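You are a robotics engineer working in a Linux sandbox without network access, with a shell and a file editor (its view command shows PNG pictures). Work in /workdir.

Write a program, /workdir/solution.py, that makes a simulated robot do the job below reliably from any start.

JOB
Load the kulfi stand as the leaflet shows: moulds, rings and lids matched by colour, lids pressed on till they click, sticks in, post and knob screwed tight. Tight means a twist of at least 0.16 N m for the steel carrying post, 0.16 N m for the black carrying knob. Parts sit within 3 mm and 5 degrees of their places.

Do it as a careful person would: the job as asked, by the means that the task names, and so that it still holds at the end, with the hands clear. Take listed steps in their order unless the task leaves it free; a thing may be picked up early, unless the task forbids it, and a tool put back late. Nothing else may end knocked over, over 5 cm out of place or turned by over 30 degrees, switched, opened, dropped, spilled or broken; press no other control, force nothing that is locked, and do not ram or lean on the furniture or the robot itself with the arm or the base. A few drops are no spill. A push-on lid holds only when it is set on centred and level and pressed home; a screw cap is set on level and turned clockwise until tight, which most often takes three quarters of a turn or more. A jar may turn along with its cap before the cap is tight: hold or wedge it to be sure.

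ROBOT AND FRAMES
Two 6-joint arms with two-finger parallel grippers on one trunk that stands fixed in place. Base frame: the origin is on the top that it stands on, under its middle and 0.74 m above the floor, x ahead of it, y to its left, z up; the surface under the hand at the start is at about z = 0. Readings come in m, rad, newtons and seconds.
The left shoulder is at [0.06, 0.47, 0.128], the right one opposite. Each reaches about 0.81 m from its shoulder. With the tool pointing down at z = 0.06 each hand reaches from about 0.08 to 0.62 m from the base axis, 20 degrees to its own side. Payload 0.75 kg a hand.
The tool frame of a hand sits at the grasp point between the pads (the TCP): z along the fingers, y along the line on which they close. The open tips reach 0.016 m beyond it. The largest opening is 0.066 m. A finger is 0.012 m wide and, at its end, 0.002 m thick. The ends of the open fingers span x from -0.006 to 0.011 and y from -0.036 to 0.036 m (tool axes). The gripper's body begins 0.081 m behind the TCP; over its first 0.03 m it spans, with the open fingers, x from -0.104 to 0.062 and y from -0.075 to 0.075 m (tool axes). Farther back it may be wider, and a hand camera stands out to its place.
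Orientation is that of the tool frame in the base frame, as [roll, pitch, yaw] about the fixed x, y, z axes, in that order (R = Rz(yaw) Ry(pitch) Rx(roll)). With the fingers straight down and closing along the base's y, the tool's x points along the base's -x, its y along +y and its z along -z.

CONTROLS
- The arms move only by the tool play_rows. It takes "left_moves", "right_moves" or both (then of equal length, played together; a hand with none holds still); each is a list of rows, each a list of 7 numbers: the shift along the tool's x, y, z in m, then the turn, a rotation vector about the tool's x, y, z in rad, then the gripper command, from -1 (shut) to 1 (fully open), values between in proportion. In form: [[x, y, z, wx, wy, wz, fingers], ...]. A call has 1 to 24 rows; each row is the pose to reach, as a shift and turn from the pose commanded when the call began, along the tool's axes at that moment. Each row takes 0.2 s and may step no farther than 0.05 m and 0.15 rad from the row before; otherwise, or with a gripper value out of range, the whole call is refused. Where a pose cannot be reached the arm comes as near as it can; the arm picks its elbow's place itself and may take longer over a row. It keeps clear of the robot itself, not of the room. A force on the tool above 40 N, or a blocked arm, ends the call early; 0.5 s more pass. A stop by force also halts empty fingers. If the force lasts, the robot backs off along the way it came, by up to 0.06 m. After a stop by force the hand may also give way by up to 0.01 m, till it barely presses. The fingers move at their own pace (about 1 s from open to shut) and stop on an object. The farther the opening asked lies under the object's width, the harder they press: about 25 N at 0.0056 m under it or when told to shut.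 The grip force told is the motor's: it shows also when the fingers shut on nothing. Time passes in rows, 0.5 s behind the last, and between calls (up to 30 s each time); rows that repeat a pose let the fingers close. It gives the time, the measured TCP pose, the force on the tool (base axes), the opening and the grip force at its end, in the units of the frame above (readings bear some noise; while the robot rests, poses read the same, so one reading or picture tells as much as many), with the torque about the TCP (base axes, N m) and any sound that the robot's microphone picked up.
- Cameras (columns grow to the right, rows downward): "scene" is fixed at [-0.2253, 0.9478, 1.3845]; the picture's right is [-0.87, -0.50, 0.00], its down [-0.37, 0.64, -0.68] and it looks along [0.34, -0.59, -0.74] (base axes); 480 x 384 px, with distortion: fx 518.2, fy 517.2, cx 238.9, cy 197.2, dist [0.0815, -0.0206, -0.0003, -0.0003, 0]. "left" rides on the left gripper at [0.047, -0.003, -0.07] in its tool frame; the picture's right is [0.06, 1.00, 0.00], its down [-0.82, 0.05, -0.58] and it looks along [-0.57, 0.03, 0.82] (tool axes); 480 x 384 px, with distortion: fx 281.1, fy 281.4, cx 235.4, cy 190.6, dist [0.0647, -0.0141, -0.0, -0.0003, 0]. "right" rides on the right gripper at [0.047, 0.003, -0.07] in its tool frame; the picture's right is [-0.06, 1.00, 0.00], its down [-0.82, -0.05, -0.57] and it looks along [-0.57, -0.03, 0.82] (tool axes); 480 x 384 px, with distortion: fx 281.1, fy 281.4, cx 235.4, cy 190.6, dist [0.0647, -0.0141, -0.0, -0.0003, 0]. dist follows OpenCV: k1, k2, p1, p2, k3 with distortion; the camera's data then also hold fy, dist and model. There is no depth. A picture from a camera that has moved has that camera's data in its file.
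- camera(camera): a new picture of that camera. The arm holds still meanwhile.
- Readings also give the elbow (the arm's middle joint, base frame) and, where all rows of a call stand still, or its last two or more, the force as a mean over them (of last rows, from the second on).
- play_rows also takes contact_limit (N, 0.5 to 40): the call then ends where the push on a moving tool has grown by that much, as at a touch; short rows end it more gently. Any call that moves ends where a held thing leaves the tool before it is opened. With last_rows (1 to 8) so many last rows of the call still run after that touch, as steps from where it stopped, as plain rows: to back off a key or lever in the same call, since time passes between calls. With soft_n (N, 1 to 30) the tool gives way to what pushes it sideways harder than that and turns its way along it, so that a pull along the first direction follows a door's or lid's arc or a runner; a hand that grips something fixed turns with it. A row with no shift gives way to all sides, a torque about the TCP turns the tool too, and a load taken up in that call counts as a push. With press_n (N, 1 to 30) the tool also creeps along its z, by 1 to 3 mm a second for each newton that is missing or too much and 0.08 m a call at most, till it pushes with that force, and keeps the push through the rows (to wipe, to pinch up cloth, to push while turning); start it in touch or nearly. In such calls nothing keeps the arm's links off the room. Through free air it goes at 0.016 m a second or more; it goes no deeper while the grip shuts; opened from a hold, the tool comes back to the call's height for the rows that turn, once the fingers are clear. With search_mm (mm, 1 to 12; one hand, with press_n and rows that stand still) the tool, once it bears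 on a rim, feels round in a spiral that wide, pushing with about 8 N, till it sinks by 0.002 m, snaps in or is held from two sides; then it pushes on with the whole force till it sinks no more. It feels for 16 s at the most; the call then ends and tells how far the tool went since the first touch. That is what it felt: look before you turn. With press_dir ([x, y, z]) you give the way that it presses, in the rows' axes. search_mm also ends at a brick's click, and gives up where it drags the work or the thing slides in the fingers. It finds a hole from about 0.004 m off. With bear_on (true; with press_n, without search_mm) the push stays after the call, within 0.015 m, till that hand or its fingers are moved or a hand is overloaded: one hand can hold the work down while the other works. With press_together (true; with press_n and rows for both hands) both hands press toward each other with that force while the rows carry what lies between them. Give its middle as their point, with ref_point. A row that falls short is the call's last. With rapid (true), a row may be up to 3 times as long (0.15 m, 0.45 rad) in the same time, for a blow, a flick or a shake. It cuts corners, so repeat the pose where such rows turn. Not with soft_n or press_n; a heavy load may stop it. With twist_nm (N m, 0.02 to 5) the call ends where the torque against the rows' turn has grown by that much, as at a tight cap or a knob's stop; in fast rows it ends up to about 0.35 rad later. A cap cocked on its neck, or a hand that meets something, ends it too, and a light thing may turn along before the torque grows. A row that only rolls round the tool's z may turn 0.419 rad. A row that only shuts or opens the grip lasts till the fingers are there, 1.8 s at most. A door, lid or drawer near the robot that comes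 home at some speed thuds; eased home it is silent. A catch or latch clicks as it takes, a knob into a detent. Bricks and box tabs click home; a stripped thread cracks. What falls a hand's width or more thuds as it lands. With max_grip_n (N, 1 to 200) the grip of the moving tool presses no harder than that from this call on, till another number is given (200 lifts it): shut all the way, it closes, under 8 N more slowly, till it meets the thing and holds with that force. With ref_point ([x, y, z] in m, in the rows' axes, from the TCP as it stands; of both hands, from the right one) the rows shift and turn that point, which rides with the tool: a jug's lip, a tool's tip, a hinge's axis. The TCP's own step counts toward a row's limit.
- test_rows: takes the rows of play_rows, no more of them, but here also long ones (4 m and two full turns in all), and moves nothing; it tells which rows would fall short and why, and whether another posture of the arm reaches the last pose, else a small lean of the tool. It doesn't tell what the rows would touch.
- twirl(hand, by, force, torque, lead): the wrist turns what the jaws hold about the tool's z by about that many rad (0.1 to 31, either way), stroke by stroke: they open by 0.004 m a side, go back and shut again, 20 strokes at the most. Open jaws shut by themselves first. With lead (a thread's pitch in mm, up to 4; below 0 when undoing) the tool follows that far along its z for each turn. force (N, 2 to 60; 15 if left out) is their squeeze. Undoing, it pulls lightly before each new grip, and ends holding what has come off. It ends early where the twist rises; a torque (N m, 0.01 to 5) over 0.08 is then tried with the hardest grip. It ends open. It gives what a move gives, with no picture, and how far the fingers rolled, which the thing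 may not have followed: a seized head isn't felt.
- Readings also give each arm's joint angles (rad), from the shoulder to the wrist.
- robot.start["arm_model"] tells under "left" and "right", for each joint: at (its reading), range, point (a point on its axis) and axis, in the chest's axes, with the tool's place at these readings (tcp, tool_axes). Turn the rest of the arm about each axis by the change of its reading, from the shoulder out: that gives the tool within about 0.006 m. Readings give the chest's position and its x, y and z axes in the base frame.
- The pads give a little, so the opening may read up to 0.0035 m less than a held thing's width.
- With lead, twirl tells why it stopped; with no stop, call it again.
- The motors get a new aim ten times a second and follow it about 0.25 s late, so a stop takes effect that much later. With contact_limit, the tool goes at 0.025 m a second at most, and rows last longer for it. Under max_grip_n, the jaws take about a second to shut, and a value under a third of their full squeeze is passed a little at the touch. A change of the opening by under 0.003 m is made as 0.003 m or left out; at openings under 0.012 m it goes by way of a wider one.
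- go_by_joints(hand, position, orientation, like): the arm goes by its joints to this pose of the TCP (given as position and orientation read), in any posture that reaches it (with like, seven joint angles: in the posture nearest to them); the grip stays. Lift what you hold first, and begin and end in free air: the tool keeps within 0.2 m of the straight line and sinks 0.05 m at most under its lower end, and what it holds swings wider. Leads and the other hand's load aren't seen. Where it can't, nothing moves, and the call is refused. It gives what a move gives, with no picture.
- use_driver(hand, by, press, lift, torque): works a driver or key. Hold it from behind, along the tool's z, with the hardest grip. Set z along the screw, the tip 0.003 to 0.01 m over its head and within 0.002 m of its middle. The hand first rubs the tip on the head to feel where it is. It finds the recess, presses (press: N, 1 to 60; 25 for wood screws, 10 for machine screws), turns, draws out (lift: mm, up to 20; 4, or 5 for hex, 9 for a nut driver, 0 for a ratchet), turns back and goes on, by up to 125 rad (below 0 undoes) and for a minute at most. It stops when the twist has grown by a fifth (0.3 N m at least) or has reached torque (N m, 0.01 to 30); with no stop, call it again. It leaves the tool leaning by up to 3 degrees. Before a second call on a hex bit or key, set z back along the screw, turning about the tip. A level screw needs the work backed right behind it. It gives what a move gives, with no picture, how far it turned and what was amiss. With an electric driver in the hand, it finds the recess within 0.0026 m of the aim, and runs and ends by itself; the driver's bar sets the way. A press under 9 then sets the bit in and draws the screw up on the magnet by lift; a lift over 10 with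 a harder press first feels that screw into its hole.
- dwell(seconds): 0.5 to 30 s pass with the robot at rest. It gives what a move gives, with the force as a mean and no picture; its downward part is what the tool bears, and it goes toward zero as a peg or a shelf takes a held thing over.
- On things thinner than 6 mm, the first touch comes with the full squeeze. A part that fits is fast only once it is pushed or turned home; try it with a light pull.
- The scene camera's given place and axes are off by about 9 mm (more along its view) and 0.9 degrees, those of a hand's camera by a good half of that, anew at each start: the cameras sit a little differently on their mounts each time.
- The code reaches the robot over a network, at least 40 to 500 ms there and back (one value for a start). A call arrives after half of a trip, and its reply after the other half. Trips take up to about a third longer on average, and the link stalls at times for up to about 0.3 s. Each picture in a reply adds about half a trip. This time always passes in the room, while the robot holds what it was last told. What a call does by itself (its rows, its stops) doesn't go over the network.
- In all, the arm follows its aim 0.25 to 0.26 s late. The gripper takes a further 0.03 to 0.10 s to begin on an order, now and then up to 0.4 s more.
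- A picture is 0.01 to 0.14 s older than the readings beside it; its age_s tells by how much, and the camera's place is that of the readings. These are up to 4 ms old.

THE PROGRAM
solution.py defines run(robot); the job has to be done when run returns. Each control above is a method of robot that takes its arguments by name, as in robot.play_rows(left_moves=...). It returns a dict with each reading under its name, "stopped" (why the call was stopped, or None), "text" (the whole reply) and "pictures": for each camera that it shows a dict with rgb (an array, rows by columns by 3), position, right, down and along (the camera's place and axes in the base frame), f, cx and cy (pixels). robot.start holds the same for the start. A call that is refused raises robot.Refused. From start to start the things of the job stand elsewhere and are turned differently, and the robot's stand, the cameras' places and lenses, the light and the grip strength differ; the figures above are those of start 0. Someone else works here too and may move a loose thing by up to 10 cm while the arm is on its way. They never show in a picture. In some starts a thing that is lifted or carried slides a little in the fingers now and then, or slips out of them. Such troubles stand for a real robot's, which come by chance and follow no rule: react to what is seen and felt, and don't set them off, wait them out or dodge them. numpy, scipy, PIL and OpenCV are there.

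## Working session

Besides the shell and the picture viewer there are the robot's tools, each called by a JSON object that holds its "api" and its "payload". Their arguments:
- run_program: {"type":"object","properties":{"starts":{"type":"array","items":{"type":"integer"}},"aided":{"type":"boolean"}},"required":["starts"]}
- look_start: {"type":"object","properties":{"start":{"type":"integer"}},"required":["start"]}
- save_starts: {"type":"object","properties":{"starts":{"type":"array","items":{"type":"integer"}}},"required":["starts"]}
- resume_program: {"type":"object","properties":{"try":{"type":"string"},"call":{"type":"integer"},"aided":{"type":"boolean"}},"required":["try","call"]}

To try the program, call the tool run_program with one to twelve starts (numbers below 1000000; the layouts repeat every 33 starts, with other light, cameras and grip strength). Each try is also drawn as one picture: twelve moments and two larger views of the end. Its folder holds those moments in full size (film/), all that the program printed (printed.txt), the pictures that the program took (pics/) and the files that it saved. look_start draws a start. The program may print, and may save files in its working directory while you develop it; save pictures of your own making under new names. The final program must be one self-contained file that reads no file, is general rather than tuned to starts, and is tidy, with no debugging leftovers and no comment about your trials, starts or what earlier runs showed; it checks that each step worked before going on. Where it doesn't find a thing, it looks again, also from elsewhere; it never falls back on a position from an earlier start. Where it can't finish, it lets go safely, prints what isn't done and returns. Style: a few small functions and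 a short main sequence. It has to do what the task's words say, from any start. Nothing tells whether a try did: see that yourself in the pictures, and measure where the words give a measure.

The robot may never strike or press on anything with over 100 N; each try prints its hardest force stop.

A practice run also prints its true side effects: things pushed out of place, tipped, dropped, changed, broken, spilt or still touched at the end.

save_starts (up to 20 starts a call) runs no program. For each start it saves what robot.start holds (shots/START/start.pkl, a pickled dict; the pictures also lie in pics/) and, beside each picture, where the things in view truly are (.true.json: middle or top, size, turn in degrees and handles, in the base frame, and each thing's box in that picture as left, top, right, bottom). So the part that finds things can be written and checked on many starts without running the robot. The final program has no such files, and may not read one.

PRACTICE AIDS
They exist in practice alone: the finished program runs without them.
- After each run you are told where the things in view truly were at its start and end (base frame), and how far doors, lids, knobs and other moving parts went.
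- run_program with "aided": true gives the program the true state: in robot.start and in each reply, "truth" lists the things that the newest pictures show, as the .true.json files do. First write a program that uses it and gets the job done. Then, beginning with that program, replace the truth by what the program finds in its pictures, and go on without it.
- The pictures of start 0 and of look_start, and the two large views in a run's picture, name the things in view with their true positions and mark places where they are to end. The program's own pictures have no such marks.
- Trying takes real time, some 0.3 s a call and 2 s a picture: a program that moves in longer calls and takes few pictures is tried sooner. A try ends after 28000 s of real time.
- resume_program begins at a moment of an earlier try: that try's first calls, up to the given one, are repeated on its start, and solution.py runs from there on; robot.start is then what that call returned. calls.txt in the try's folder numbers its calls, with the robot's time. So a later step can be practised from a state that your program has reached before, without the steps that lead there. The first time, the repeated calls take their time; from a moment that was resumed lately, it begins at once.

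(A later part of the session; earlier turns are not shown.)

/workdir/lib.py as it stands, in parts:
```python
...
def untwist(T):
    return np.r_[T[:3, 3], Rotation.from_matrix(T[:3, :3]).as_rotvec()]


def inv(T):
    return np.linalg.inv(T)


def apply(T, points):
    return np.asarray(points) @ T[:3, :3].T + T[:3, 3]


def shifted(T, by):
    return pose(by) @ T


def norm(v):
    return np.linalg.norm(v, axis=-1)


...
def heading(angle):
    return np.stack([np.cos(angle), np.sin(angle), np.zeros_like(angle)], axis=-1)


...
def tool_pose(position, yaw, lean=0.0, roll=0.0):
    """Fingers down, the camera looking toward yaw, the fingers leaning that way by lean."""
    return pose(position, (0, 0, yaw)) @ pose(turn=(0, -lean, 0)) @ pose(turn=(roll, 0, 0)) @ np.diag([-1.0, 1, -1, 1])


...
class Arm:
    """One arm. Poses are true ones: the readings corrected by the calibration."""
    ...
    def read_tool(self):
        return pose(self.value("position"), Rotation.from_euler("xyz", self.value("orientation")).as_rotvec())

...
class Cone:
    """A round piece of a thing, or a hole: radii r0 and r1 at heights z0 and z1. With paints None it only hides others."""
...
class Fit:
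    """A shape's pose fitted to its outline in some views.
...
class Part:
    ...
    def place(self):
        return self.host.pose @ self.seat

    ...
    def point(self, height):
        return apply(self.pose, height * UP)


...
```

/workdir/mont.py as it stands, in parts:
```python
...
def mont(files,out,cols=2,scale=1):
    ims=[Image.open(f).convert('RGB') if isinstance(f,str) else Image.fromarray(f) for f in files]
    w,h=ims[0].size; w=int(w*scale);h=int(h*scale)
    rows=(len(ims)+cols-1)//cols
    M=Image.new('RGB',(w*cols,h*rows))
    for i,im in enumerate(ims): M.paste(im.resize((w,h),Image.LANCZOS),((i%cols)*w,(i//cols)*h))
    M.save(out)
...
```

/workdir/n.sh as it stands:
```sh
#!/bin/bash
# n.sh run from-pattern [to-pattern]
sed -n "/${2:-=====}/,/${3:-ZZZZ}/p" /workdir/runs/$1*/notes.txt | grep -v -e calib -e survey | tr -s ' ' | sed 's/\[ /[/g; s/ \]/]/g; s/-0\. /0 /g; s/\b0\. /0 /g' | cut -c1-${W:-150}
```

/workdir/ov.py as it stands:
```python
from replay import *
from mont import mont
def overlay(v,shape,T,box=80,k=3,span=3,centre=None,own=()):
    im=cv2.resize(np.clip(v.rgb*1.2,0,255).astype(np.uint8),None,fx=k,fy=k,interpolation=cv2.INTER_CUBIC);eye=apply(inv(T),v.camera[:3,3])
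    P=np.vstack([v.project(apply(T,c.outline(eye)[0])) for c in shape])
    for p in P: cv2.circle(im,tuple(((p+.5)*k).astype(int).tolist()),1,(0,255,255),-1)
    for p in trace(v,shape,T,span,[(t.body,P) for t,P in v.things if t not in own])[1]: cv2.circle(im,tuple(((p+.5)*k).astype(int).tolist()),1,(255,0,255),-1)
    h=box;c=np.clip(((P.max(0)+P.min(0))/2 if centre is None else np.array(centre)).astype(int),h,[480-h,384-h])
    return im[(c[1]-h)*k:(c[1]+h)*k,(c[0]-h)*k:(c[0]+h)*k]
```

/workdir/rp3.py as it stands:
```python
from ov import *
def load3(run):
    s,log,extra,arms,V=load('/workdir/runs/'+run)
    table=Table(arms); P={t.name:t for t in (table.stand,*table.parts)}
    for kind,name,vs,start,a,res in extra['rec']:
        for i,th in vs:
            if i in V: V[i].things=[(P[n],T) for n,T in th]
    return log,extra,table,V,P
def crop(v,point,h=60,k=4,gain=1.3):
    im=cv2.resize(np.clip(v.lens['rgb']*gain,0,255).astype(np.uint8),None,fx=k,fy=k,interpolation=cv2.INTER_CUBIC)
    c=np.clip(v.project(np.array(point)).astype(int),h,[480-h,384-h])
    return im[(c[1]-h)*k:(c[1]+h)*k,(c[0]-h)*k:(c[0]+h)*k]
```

View /workdir/v/a.png

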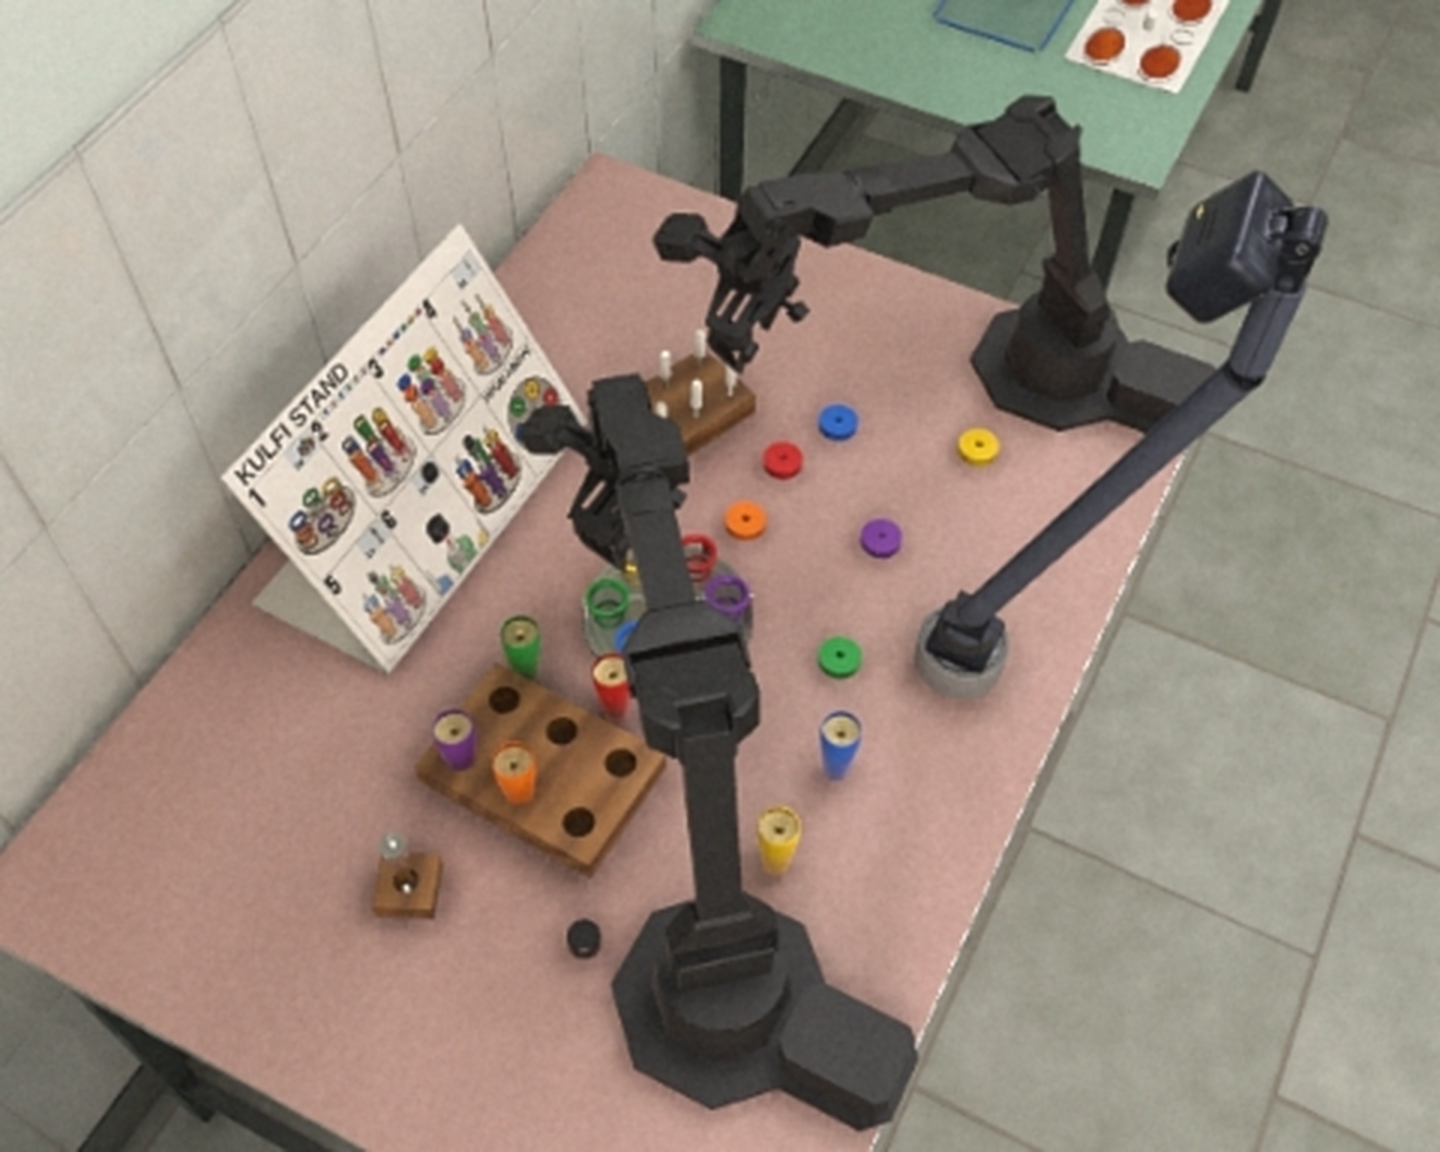

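```bash
cd /workdir; cat > t5.py <<'E'
from rp3 import *
log,extra,table,V,P=load3('027_start123')
ims=[]
for p in table.moulds+table.lids+table.sticks: p.done=True
for kind,name,vs,start,a,res in extra['rec']:
    if kind=='stand' and vs[0][0] in (558,561,564,585,606,664):
        v=V[vs[0][0]]; stand=table.stand; stand.found=res
        loaded=table.moulds+table.lids
        shape = stand.shape + [Cone(cone.paints, cone.z0, cone.r0, cone.z1, cone.r1, at=apply(inv(stand.pose), part.point(0)))
                               for part in loaded for cone in part.shape if not cone.hole]
        ims.append(overlay(v,shape,res,box=190,k=2,centre=(240,192),own=[stand,*loaded]))
mont(ims,'v/a.png',3,0.75)
E
python3 t5.py
cat > ex/probe.py <<'E'

def run(robot):
    arms=[Arm(robot,n) for n in ('left','right')]
    arm=arms[0]
    T0=arm.read_tool()
    for z in (0.02,0.1,0.2):
        for yaw in (-1.57,-3.0,0.0):
            xs=np.arange(0.2,0.03,-0.01)
            rows=[[*untwist(inv(T0)@tool_pose((x,0.0,z),yaw)).tolist(),1.0] for x in xs]
            r=robot.test_rows(left_moves=rows)
            print(z,yaw,r['text'][:600])
E
cat lib.py ex/probe.py > solution.py
```

```text
(no output)
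```

View /workdir/v/a.png

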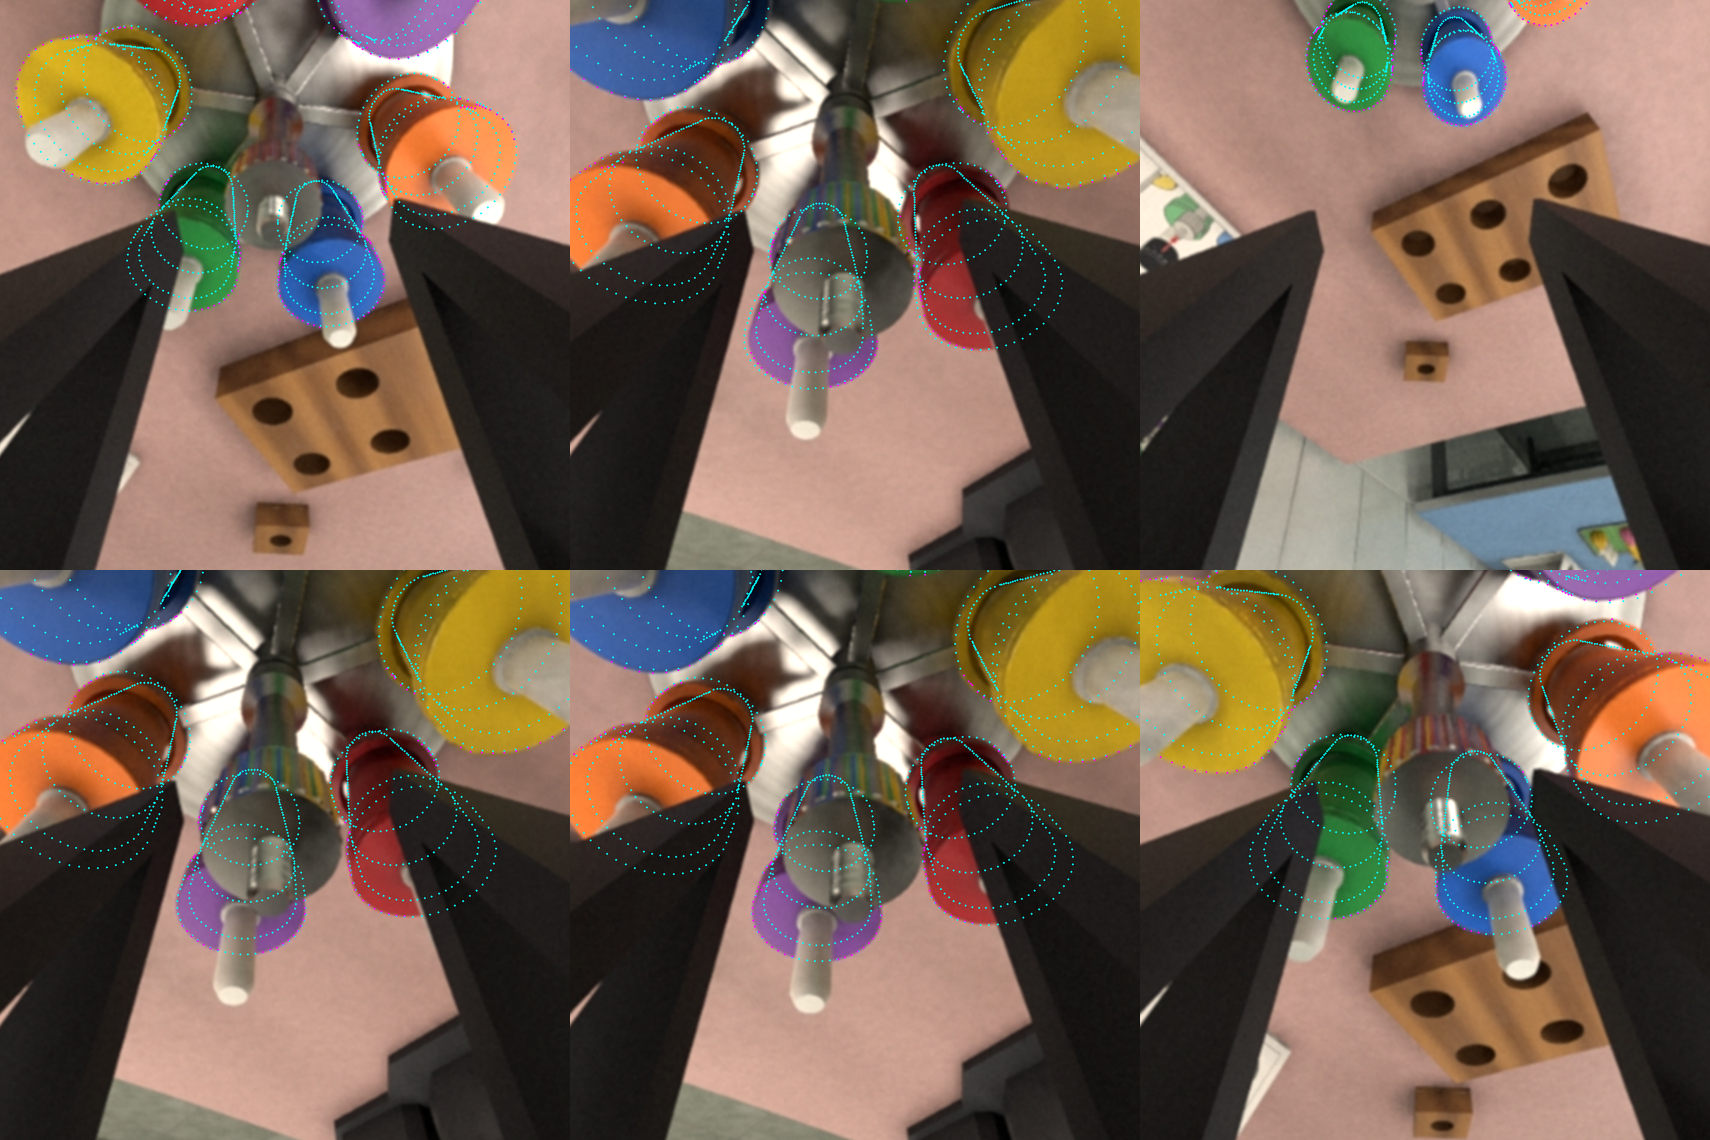

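{"api": "run_program", "payload": {"starts": [0]}}

```text
start 0: the program ran to its end; ended at 1 s after 9 calls; force stops 0; side effects: none; picture: runs/028_start0/film.png
truly, at the start (base frame, m): kulfi stand middle [0.343, -0.012, 0.034], turned -90.0 degrees; red kulfi mould middle [0.413, 0.149, 0.054], turned -88.0 degrees; kulfi stick middle [0.489, -0.252, 0.051], turned -113.0 degrees; yellow kulfi mould middle [0.333, 0.28, 0.048], turned 24.0 degrees; kulfi stick middle [0.468, -0.302, 0.051], turned -113.0 degrees; green kulfi mould middle [0.488, 0.153, 0.054], turned -88.0 degrees; kulfi stick middle [0.446, -0.353, 0.051], turned -113.0 degrees; blue kulfi mould middle [0.167, 0.2, 0.048], turned -6.0 degrees; kulfi stick middle [0.545, -0.275, 0.051], turned -113.0 degrees; orange kulfi mould middle [0.41, 0.229, 0.054], turned -88.0 degrees; kulfi stick middle [0.523, -0.326, 0.051], turned -113.0 degrees; purple kulfi mould middle [0.485, 0.232, 0.054], turned -88.0 degrees; kulfi stick middle [0.501, -0.376, 0.051], turned -113.0 degrees; red mould lid middle [0.349, -0.324, 0.007], turned -21.0 degrees; yellow mould lid middle [0.221, -0.396, 0.007], turned -75.0 degrees; green mould lid middle [0.109, -0.129, 0.007], turned -42.0 degrees
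truly, at the end (base frame, m): kulfi stand middle [0.343, -0.012, 0.034], turned -90.0 degrees; red kulfi mould middle [0.413, 0.149, 0.054], turned -88.0 degrees; kulfi stick middle [0.489, -0.252, 0.051], turned -113.0 degrees; yellow kulfi mould middle [0.333, 0.28, 0.048], turned 24.0 degrees; kulfi stick middle [0.468, -0.302, 0.051], turned -113.0 degrees; green kulfi mould middle [0.488, 0.153, 0.054], turned -88.0 degrees; kulfi stick middle [0.446, -0.353, 0.051], turned -113.0 degrees; blue kulfi mould middle [0.167, 0.2, 0.048], turned -6.0 degrees; kulfi stick middle [0.545, -0.275, 0.051], turned -113.0 degrees; orange kulfi mould middle [0.41, 0.229, 0.054], turned -88.0 degrees; kulfi stick middle [0.523, -0.326, 0.051], turned -113.0 degrees; purple kulfi mould middle [0.485, 0.232, 0.054], turned -88.0 degrees; kulfi stick middle [0.501, -0.376, 0.051], turned -113.0 degrees; red mould lid middle [0.349, -0.324, 0.007], turned -21.0 degrees; yellow mould lid middle [0.221, -0.396, 0.007], turned -75.0 degrees; green mould lid middle [0.109, -0.129, 0.007], turned -42.0 degrees
0.02 -1.57 left hand would fall short: row 12, 13, 14, 15, 16, 17 (row 12: the arm would meet the robot's body; short by 0.011 m and 0.0 rad; no clear posture reaches the last pose from here)
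0.02 -3.0 left hand would fall short: row 10, 11, 12, 13, 14, 15, 16, 17 (row 10: the arm would meet the robot's body; short by 0.009 m and 0.0 rad; no clear posture reaches the last pose from here)
0.02 0.0 left hand would fall short: row 14, 15, 16, 17 (row 14: the arm would meet the robot's body; short by 0.006 m and 0.0 rad; no clear posture reaches the last pose from here)
0.1 -1.57 left hand would fall short: row 15, 16, 17 (row 15: the arm would meet the robot's body; short by 0.006 m and 0.0 rad; no clear posture reaches the last pose from here)
0.1 -3.0 left hand would fall short: row 13, 14, 15, 16, 17 (row 13: the arm would meet the robot's body; short by 0.012 m and 0.0 rad; no clear posture reaches the last pose from here; it does with the tool turned by [-0.524, -0.07, 0.0] rad about the base axes)
0.1 0.0 left hand would fall short: row 17 (row 17: the arm would meet the robot's body; short by 0.01 m and 0.0 rad; no clear posture reaches the last pose from here; it does with the tool turned by [-0.192, 0.192, 0.0] rad about the base axes)
0.2 -1.57 every row is in reach
0.2 -3.0 left hand would fall short: row 16, 17 (row 16: the arm would meet the robot's body; short by 0.01 m and 0.0 rad; no clear posture reaches the last pose from here; it does with the tool turned by [-0.209, 0.157, 0.0] rad about the base axes)
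0.2 0.0 every row is in reach
```

```bash
cd /workdir; cp -r src src_027
cat > t6.py <<'E'
from rp3 import *
import sys
rng=np.random.default_rng(0)
for run in sys.argv[1:]:
    log,extra,table,V,P=load3(run)
    stand=table.stand; rows=[]
    recs=[r for r in extra['rec'] if r[0]=='stand']
    for kind,name,vs,start,a,res in recs[::3]:
        views=[V[i] for i,_ in vs]
        for (i,th) in vs: V[i].things=[(P[n],T) for n,T in th]
        th=dict(vs[-1][1]); stand.found=start
        loaded=[p for p in table.moulds+table.lids if p.name in th and norm(th[p.name][:3,3]-p.place[:3,3])<0.004 and not (p is table.moulds[0] and 0)]
        shape = stand.shape + [Cone(c.paints, c.z0, c.r0, c.z1, c.r1, at=apply(inv(stand.pose), p.place[:3,3])) for p in loaded for c in p.shape if not c.hole]
        play=np.array([0.004, 0.004, 0.0003, 0.001, 0.001, 0.03])
        f0=Fit(views,shape,start,play,own=[stand,*loaded]); f1=Fit(views,shape,start,play,(10,6,4),own=[stand,*loaded])
        f2=Fit(views,shape,shifted(start,0.03*heading(rng.uniform(0,6.3))),play,(10,6,4),own=[stand,*loaded])
        rows.append((f0.count,f0.share,f1.count,f1.share,norm((f1.pose-f0.pose)[:3,3])*1e3,f2.count,f2.share))
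    r=np.array(rows)
    print(run,len(r),'old share min/med',r[:,1].min().round(2),np.median(r[:,1]).round(2),'new',r[:,3].min().round(2),np.median(r[:,3]).round(2),'count min',r[:,2].min(),'diff med/max',np.median(r[:,4]).round(2),r[:,4].max().round(2),'neg',np.sort(r[:,6])[-4:].round(2),flush=True)
E
(python3 t6.py 027_start123 027_start108 027_start130 & python3 t6.py 027_start115 027_start116 027_start121; wait)
for s in 115 129 108 116 121 102; do echo $s; W=120 ./n.sh 027_start$s "===== post" "post_on" | grep -E "plan|in hand|sink|TROU"; done
```

```text
115
 606 plan post 0.675 lean 0.45 turn -0.0
 615 in hand post 8 28 0.7 [0.3 0.2 1.4 -5.9 7.2 0.] w 0.0249
 618 in hand post 8 27 0.77 [-1.6 -0.1 0.8 -2.9 15. 0.] w 0.0249
 621 in hand post 1 32 0.89 [0.1 0 -0.1 0.7 -0.2 0.] w 0.0249
 623 sink [-1.2 -0.2 1.5] z 65.9 [0.5 -1.8 1.6]
 624 sink [-1.7 -0.2 2.2] z 60.5 [-0.1 0.4 0.1]
129
 541 plan post 0.6 lean 0.4 turn -0.0
 550 in hand post 8 51 0.85 [-0.3 0.6 2.1 -5.1 26.8 0.] w 0.0248
 553 in hand post 8 50 0.83 [0 0 0 0.5 -0.2 0.] w 0.0248
 555 sink [-0.9 1. -1.6] z 62.6 [-2.5 6.5 -2.]
 556 sink [0.7 -0.6 1.3] z 59.4 [-2.3 4.9 0.8]
108
 589 plan post 0.3 lean 0.2 turn -0.0
 597 in hand post 1 58 0.85 [0 0.2 1.3 -4.4 21.1 0.] w 0.0249
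 600 in hand post 8 52 0.76 [0.2 0 -0.2 0.2 1.4 -0.] w 0.0249
 604 sink [1.6 -3. 5.4] z 70.0 [-4.1 3.8 2.7]
 605 sink [1.1 -2.5 6.9] z 70.1 [-6.4 6.9 0.7]
 607 TROUBLE it did not go in
 609 in hand post 1 59 0.87 [0 0 0 0.1 7.5 -0.] w 0.0249
 612 in hand post 8 51 0.75 [-0.2 0 0.1 1.2 -1.2 -0.] w 0.0249
 616 sink [0.9 0.1 1.9] z 66.6 [-5.4 7.1 -3.9]
 617 sink [0.8 0 0.4] z 59.0 [-4.3 6.6 -3.4]
116
 598 plan post 0.3 lean 0.2 turn -0.0
 607 in hand post 8 54 0.79 [-0.1 -0.1 1.4 3.4 20.1 0.] w 0.0248
 610 in hand post 8 51 0.75 [-1.7 0.3 1.5 -3.5 -17.3 -0.] w 0.0248
 616 sink [-0.9 -0.4 4.9] z 69.1 [0 -0.6 2.9]
 617 sink [-1.2 0.5 1.3] z 64.0 [-3.1 4. -0.5]
 618 sink [-0.5 -0.6 1.8] z 59.9 [-4.5 6.9 -2.]
121
 565 plan post 0.45 lean 0.3 turn -0.0
 574 in hand post 8 47 0.78 [-1.3 0 1.6 -5.6 16. 0.] w 0.0249
 577 in hand post 8 49 0.82 [0 0.1 0 -0.3 -0.7 -0.] w 0.0249
 580 sink [-0.9 -0.1 1.2] z 65.9 [0.7 -0.3 1.3]
 581 sink [-1.1 0.4 4.1] z 62.7 [0.1 0.4 0.8]
102
 619 plan post 0.075 lean 0.05 turn -0.0
 627 in hand post 1 58 0.87 [-0.2 0.2 1.5 -9. 3.7 0.] w 0.0251
 630 in hand post 8 57 0.85 [0 0.1 0 -1.3 0.2 -0.] w 0.0251
 637 sink [-1.4 0.4 -0.2] z 64.4 [-0.3 1.4 -0.1]
 638 sink [-2.4 1.4 2.1] z 60.6 [-1.8 3.4 -1.2]Traceback (most recent call last):
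  File "/workdir/t6.py", line 12, in <module>
    loaded=[p for p in table.moulds+table.lids if p.name in th and norm(th[p.name][:3,3]-p.place[:3,3])<0.004 and not (p is table.moulds[0] and 0)]
                                                                                         ^^^^^^^
  File "/workdir/lib.py", line 739, in place
    return self.host.pose @ self.seat
           ~~~~~~~~~~~~~~~^~~~~~~~~~~
ValueError: matmul: Input operand 0 does not have enough dimensions (has 0, gufunc core with signature (n?,k),(k,m?)->(n?,m?) requires 1)
Traceback (most recent call last):
  File "/workdir/t6.py", line 12, in <module>
    loaded=[p for p in table.moulds+table.lids if p.name in th and norm(th[p.name][:3,3]-p.place[:3,3])<0.004 and not (p is table.moulds[0] and 0)]
                                                                                         ^^^^^^^
  File "/workdir/lib.py", line 739, in place
    return self.host.pose @ self.seat
           ~~~~~~~~~~~~~~~^~~~~~~~~~~
ValueError: matmul: Input operand 0 does not have enough dimensions (has 0, gufunc core with signature (n?,k),(k,m?)->(n?,m?) requires 1)
```

```bash
cd /workdir; sed -i 's/^    stand=table.stand; rows=\[\]/    stand=table.stand; rows=[]\n    for p in table.parts: p.done=True/' t6.py
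(python3 t6.py 027_start123 027_start108 027_start130 & python3 t6.py 027_start115 027_start116 027_start121; wait)
```

```text
027_start123 15 old share min/med 0.3 0.47 new 0.44 0.58 count min 30.0 diff med/max 0.15 1.08 neg [0.1  0.14 0.14 0.35]
027_start115 30 old share min/med 0.42 0.48 new 0.48 0.57 count min 10.0 diff med/max 0.07 0.44 neg [0.09 0.11 0.13 0.15]
027_start116 19 old share min/med 0.36 0.42 new 0.52 0.57 count min 39.0 diff med/max 0.1 0.6 neg [0.11 0.12 0.13 0.21]
027_start121 15 old share min/med 0.39 0.49 new 0.53 0.6 count min 10.0 diff med/max 0.33 0.57 neg [0.14 0.14 0.15 0.25]
```

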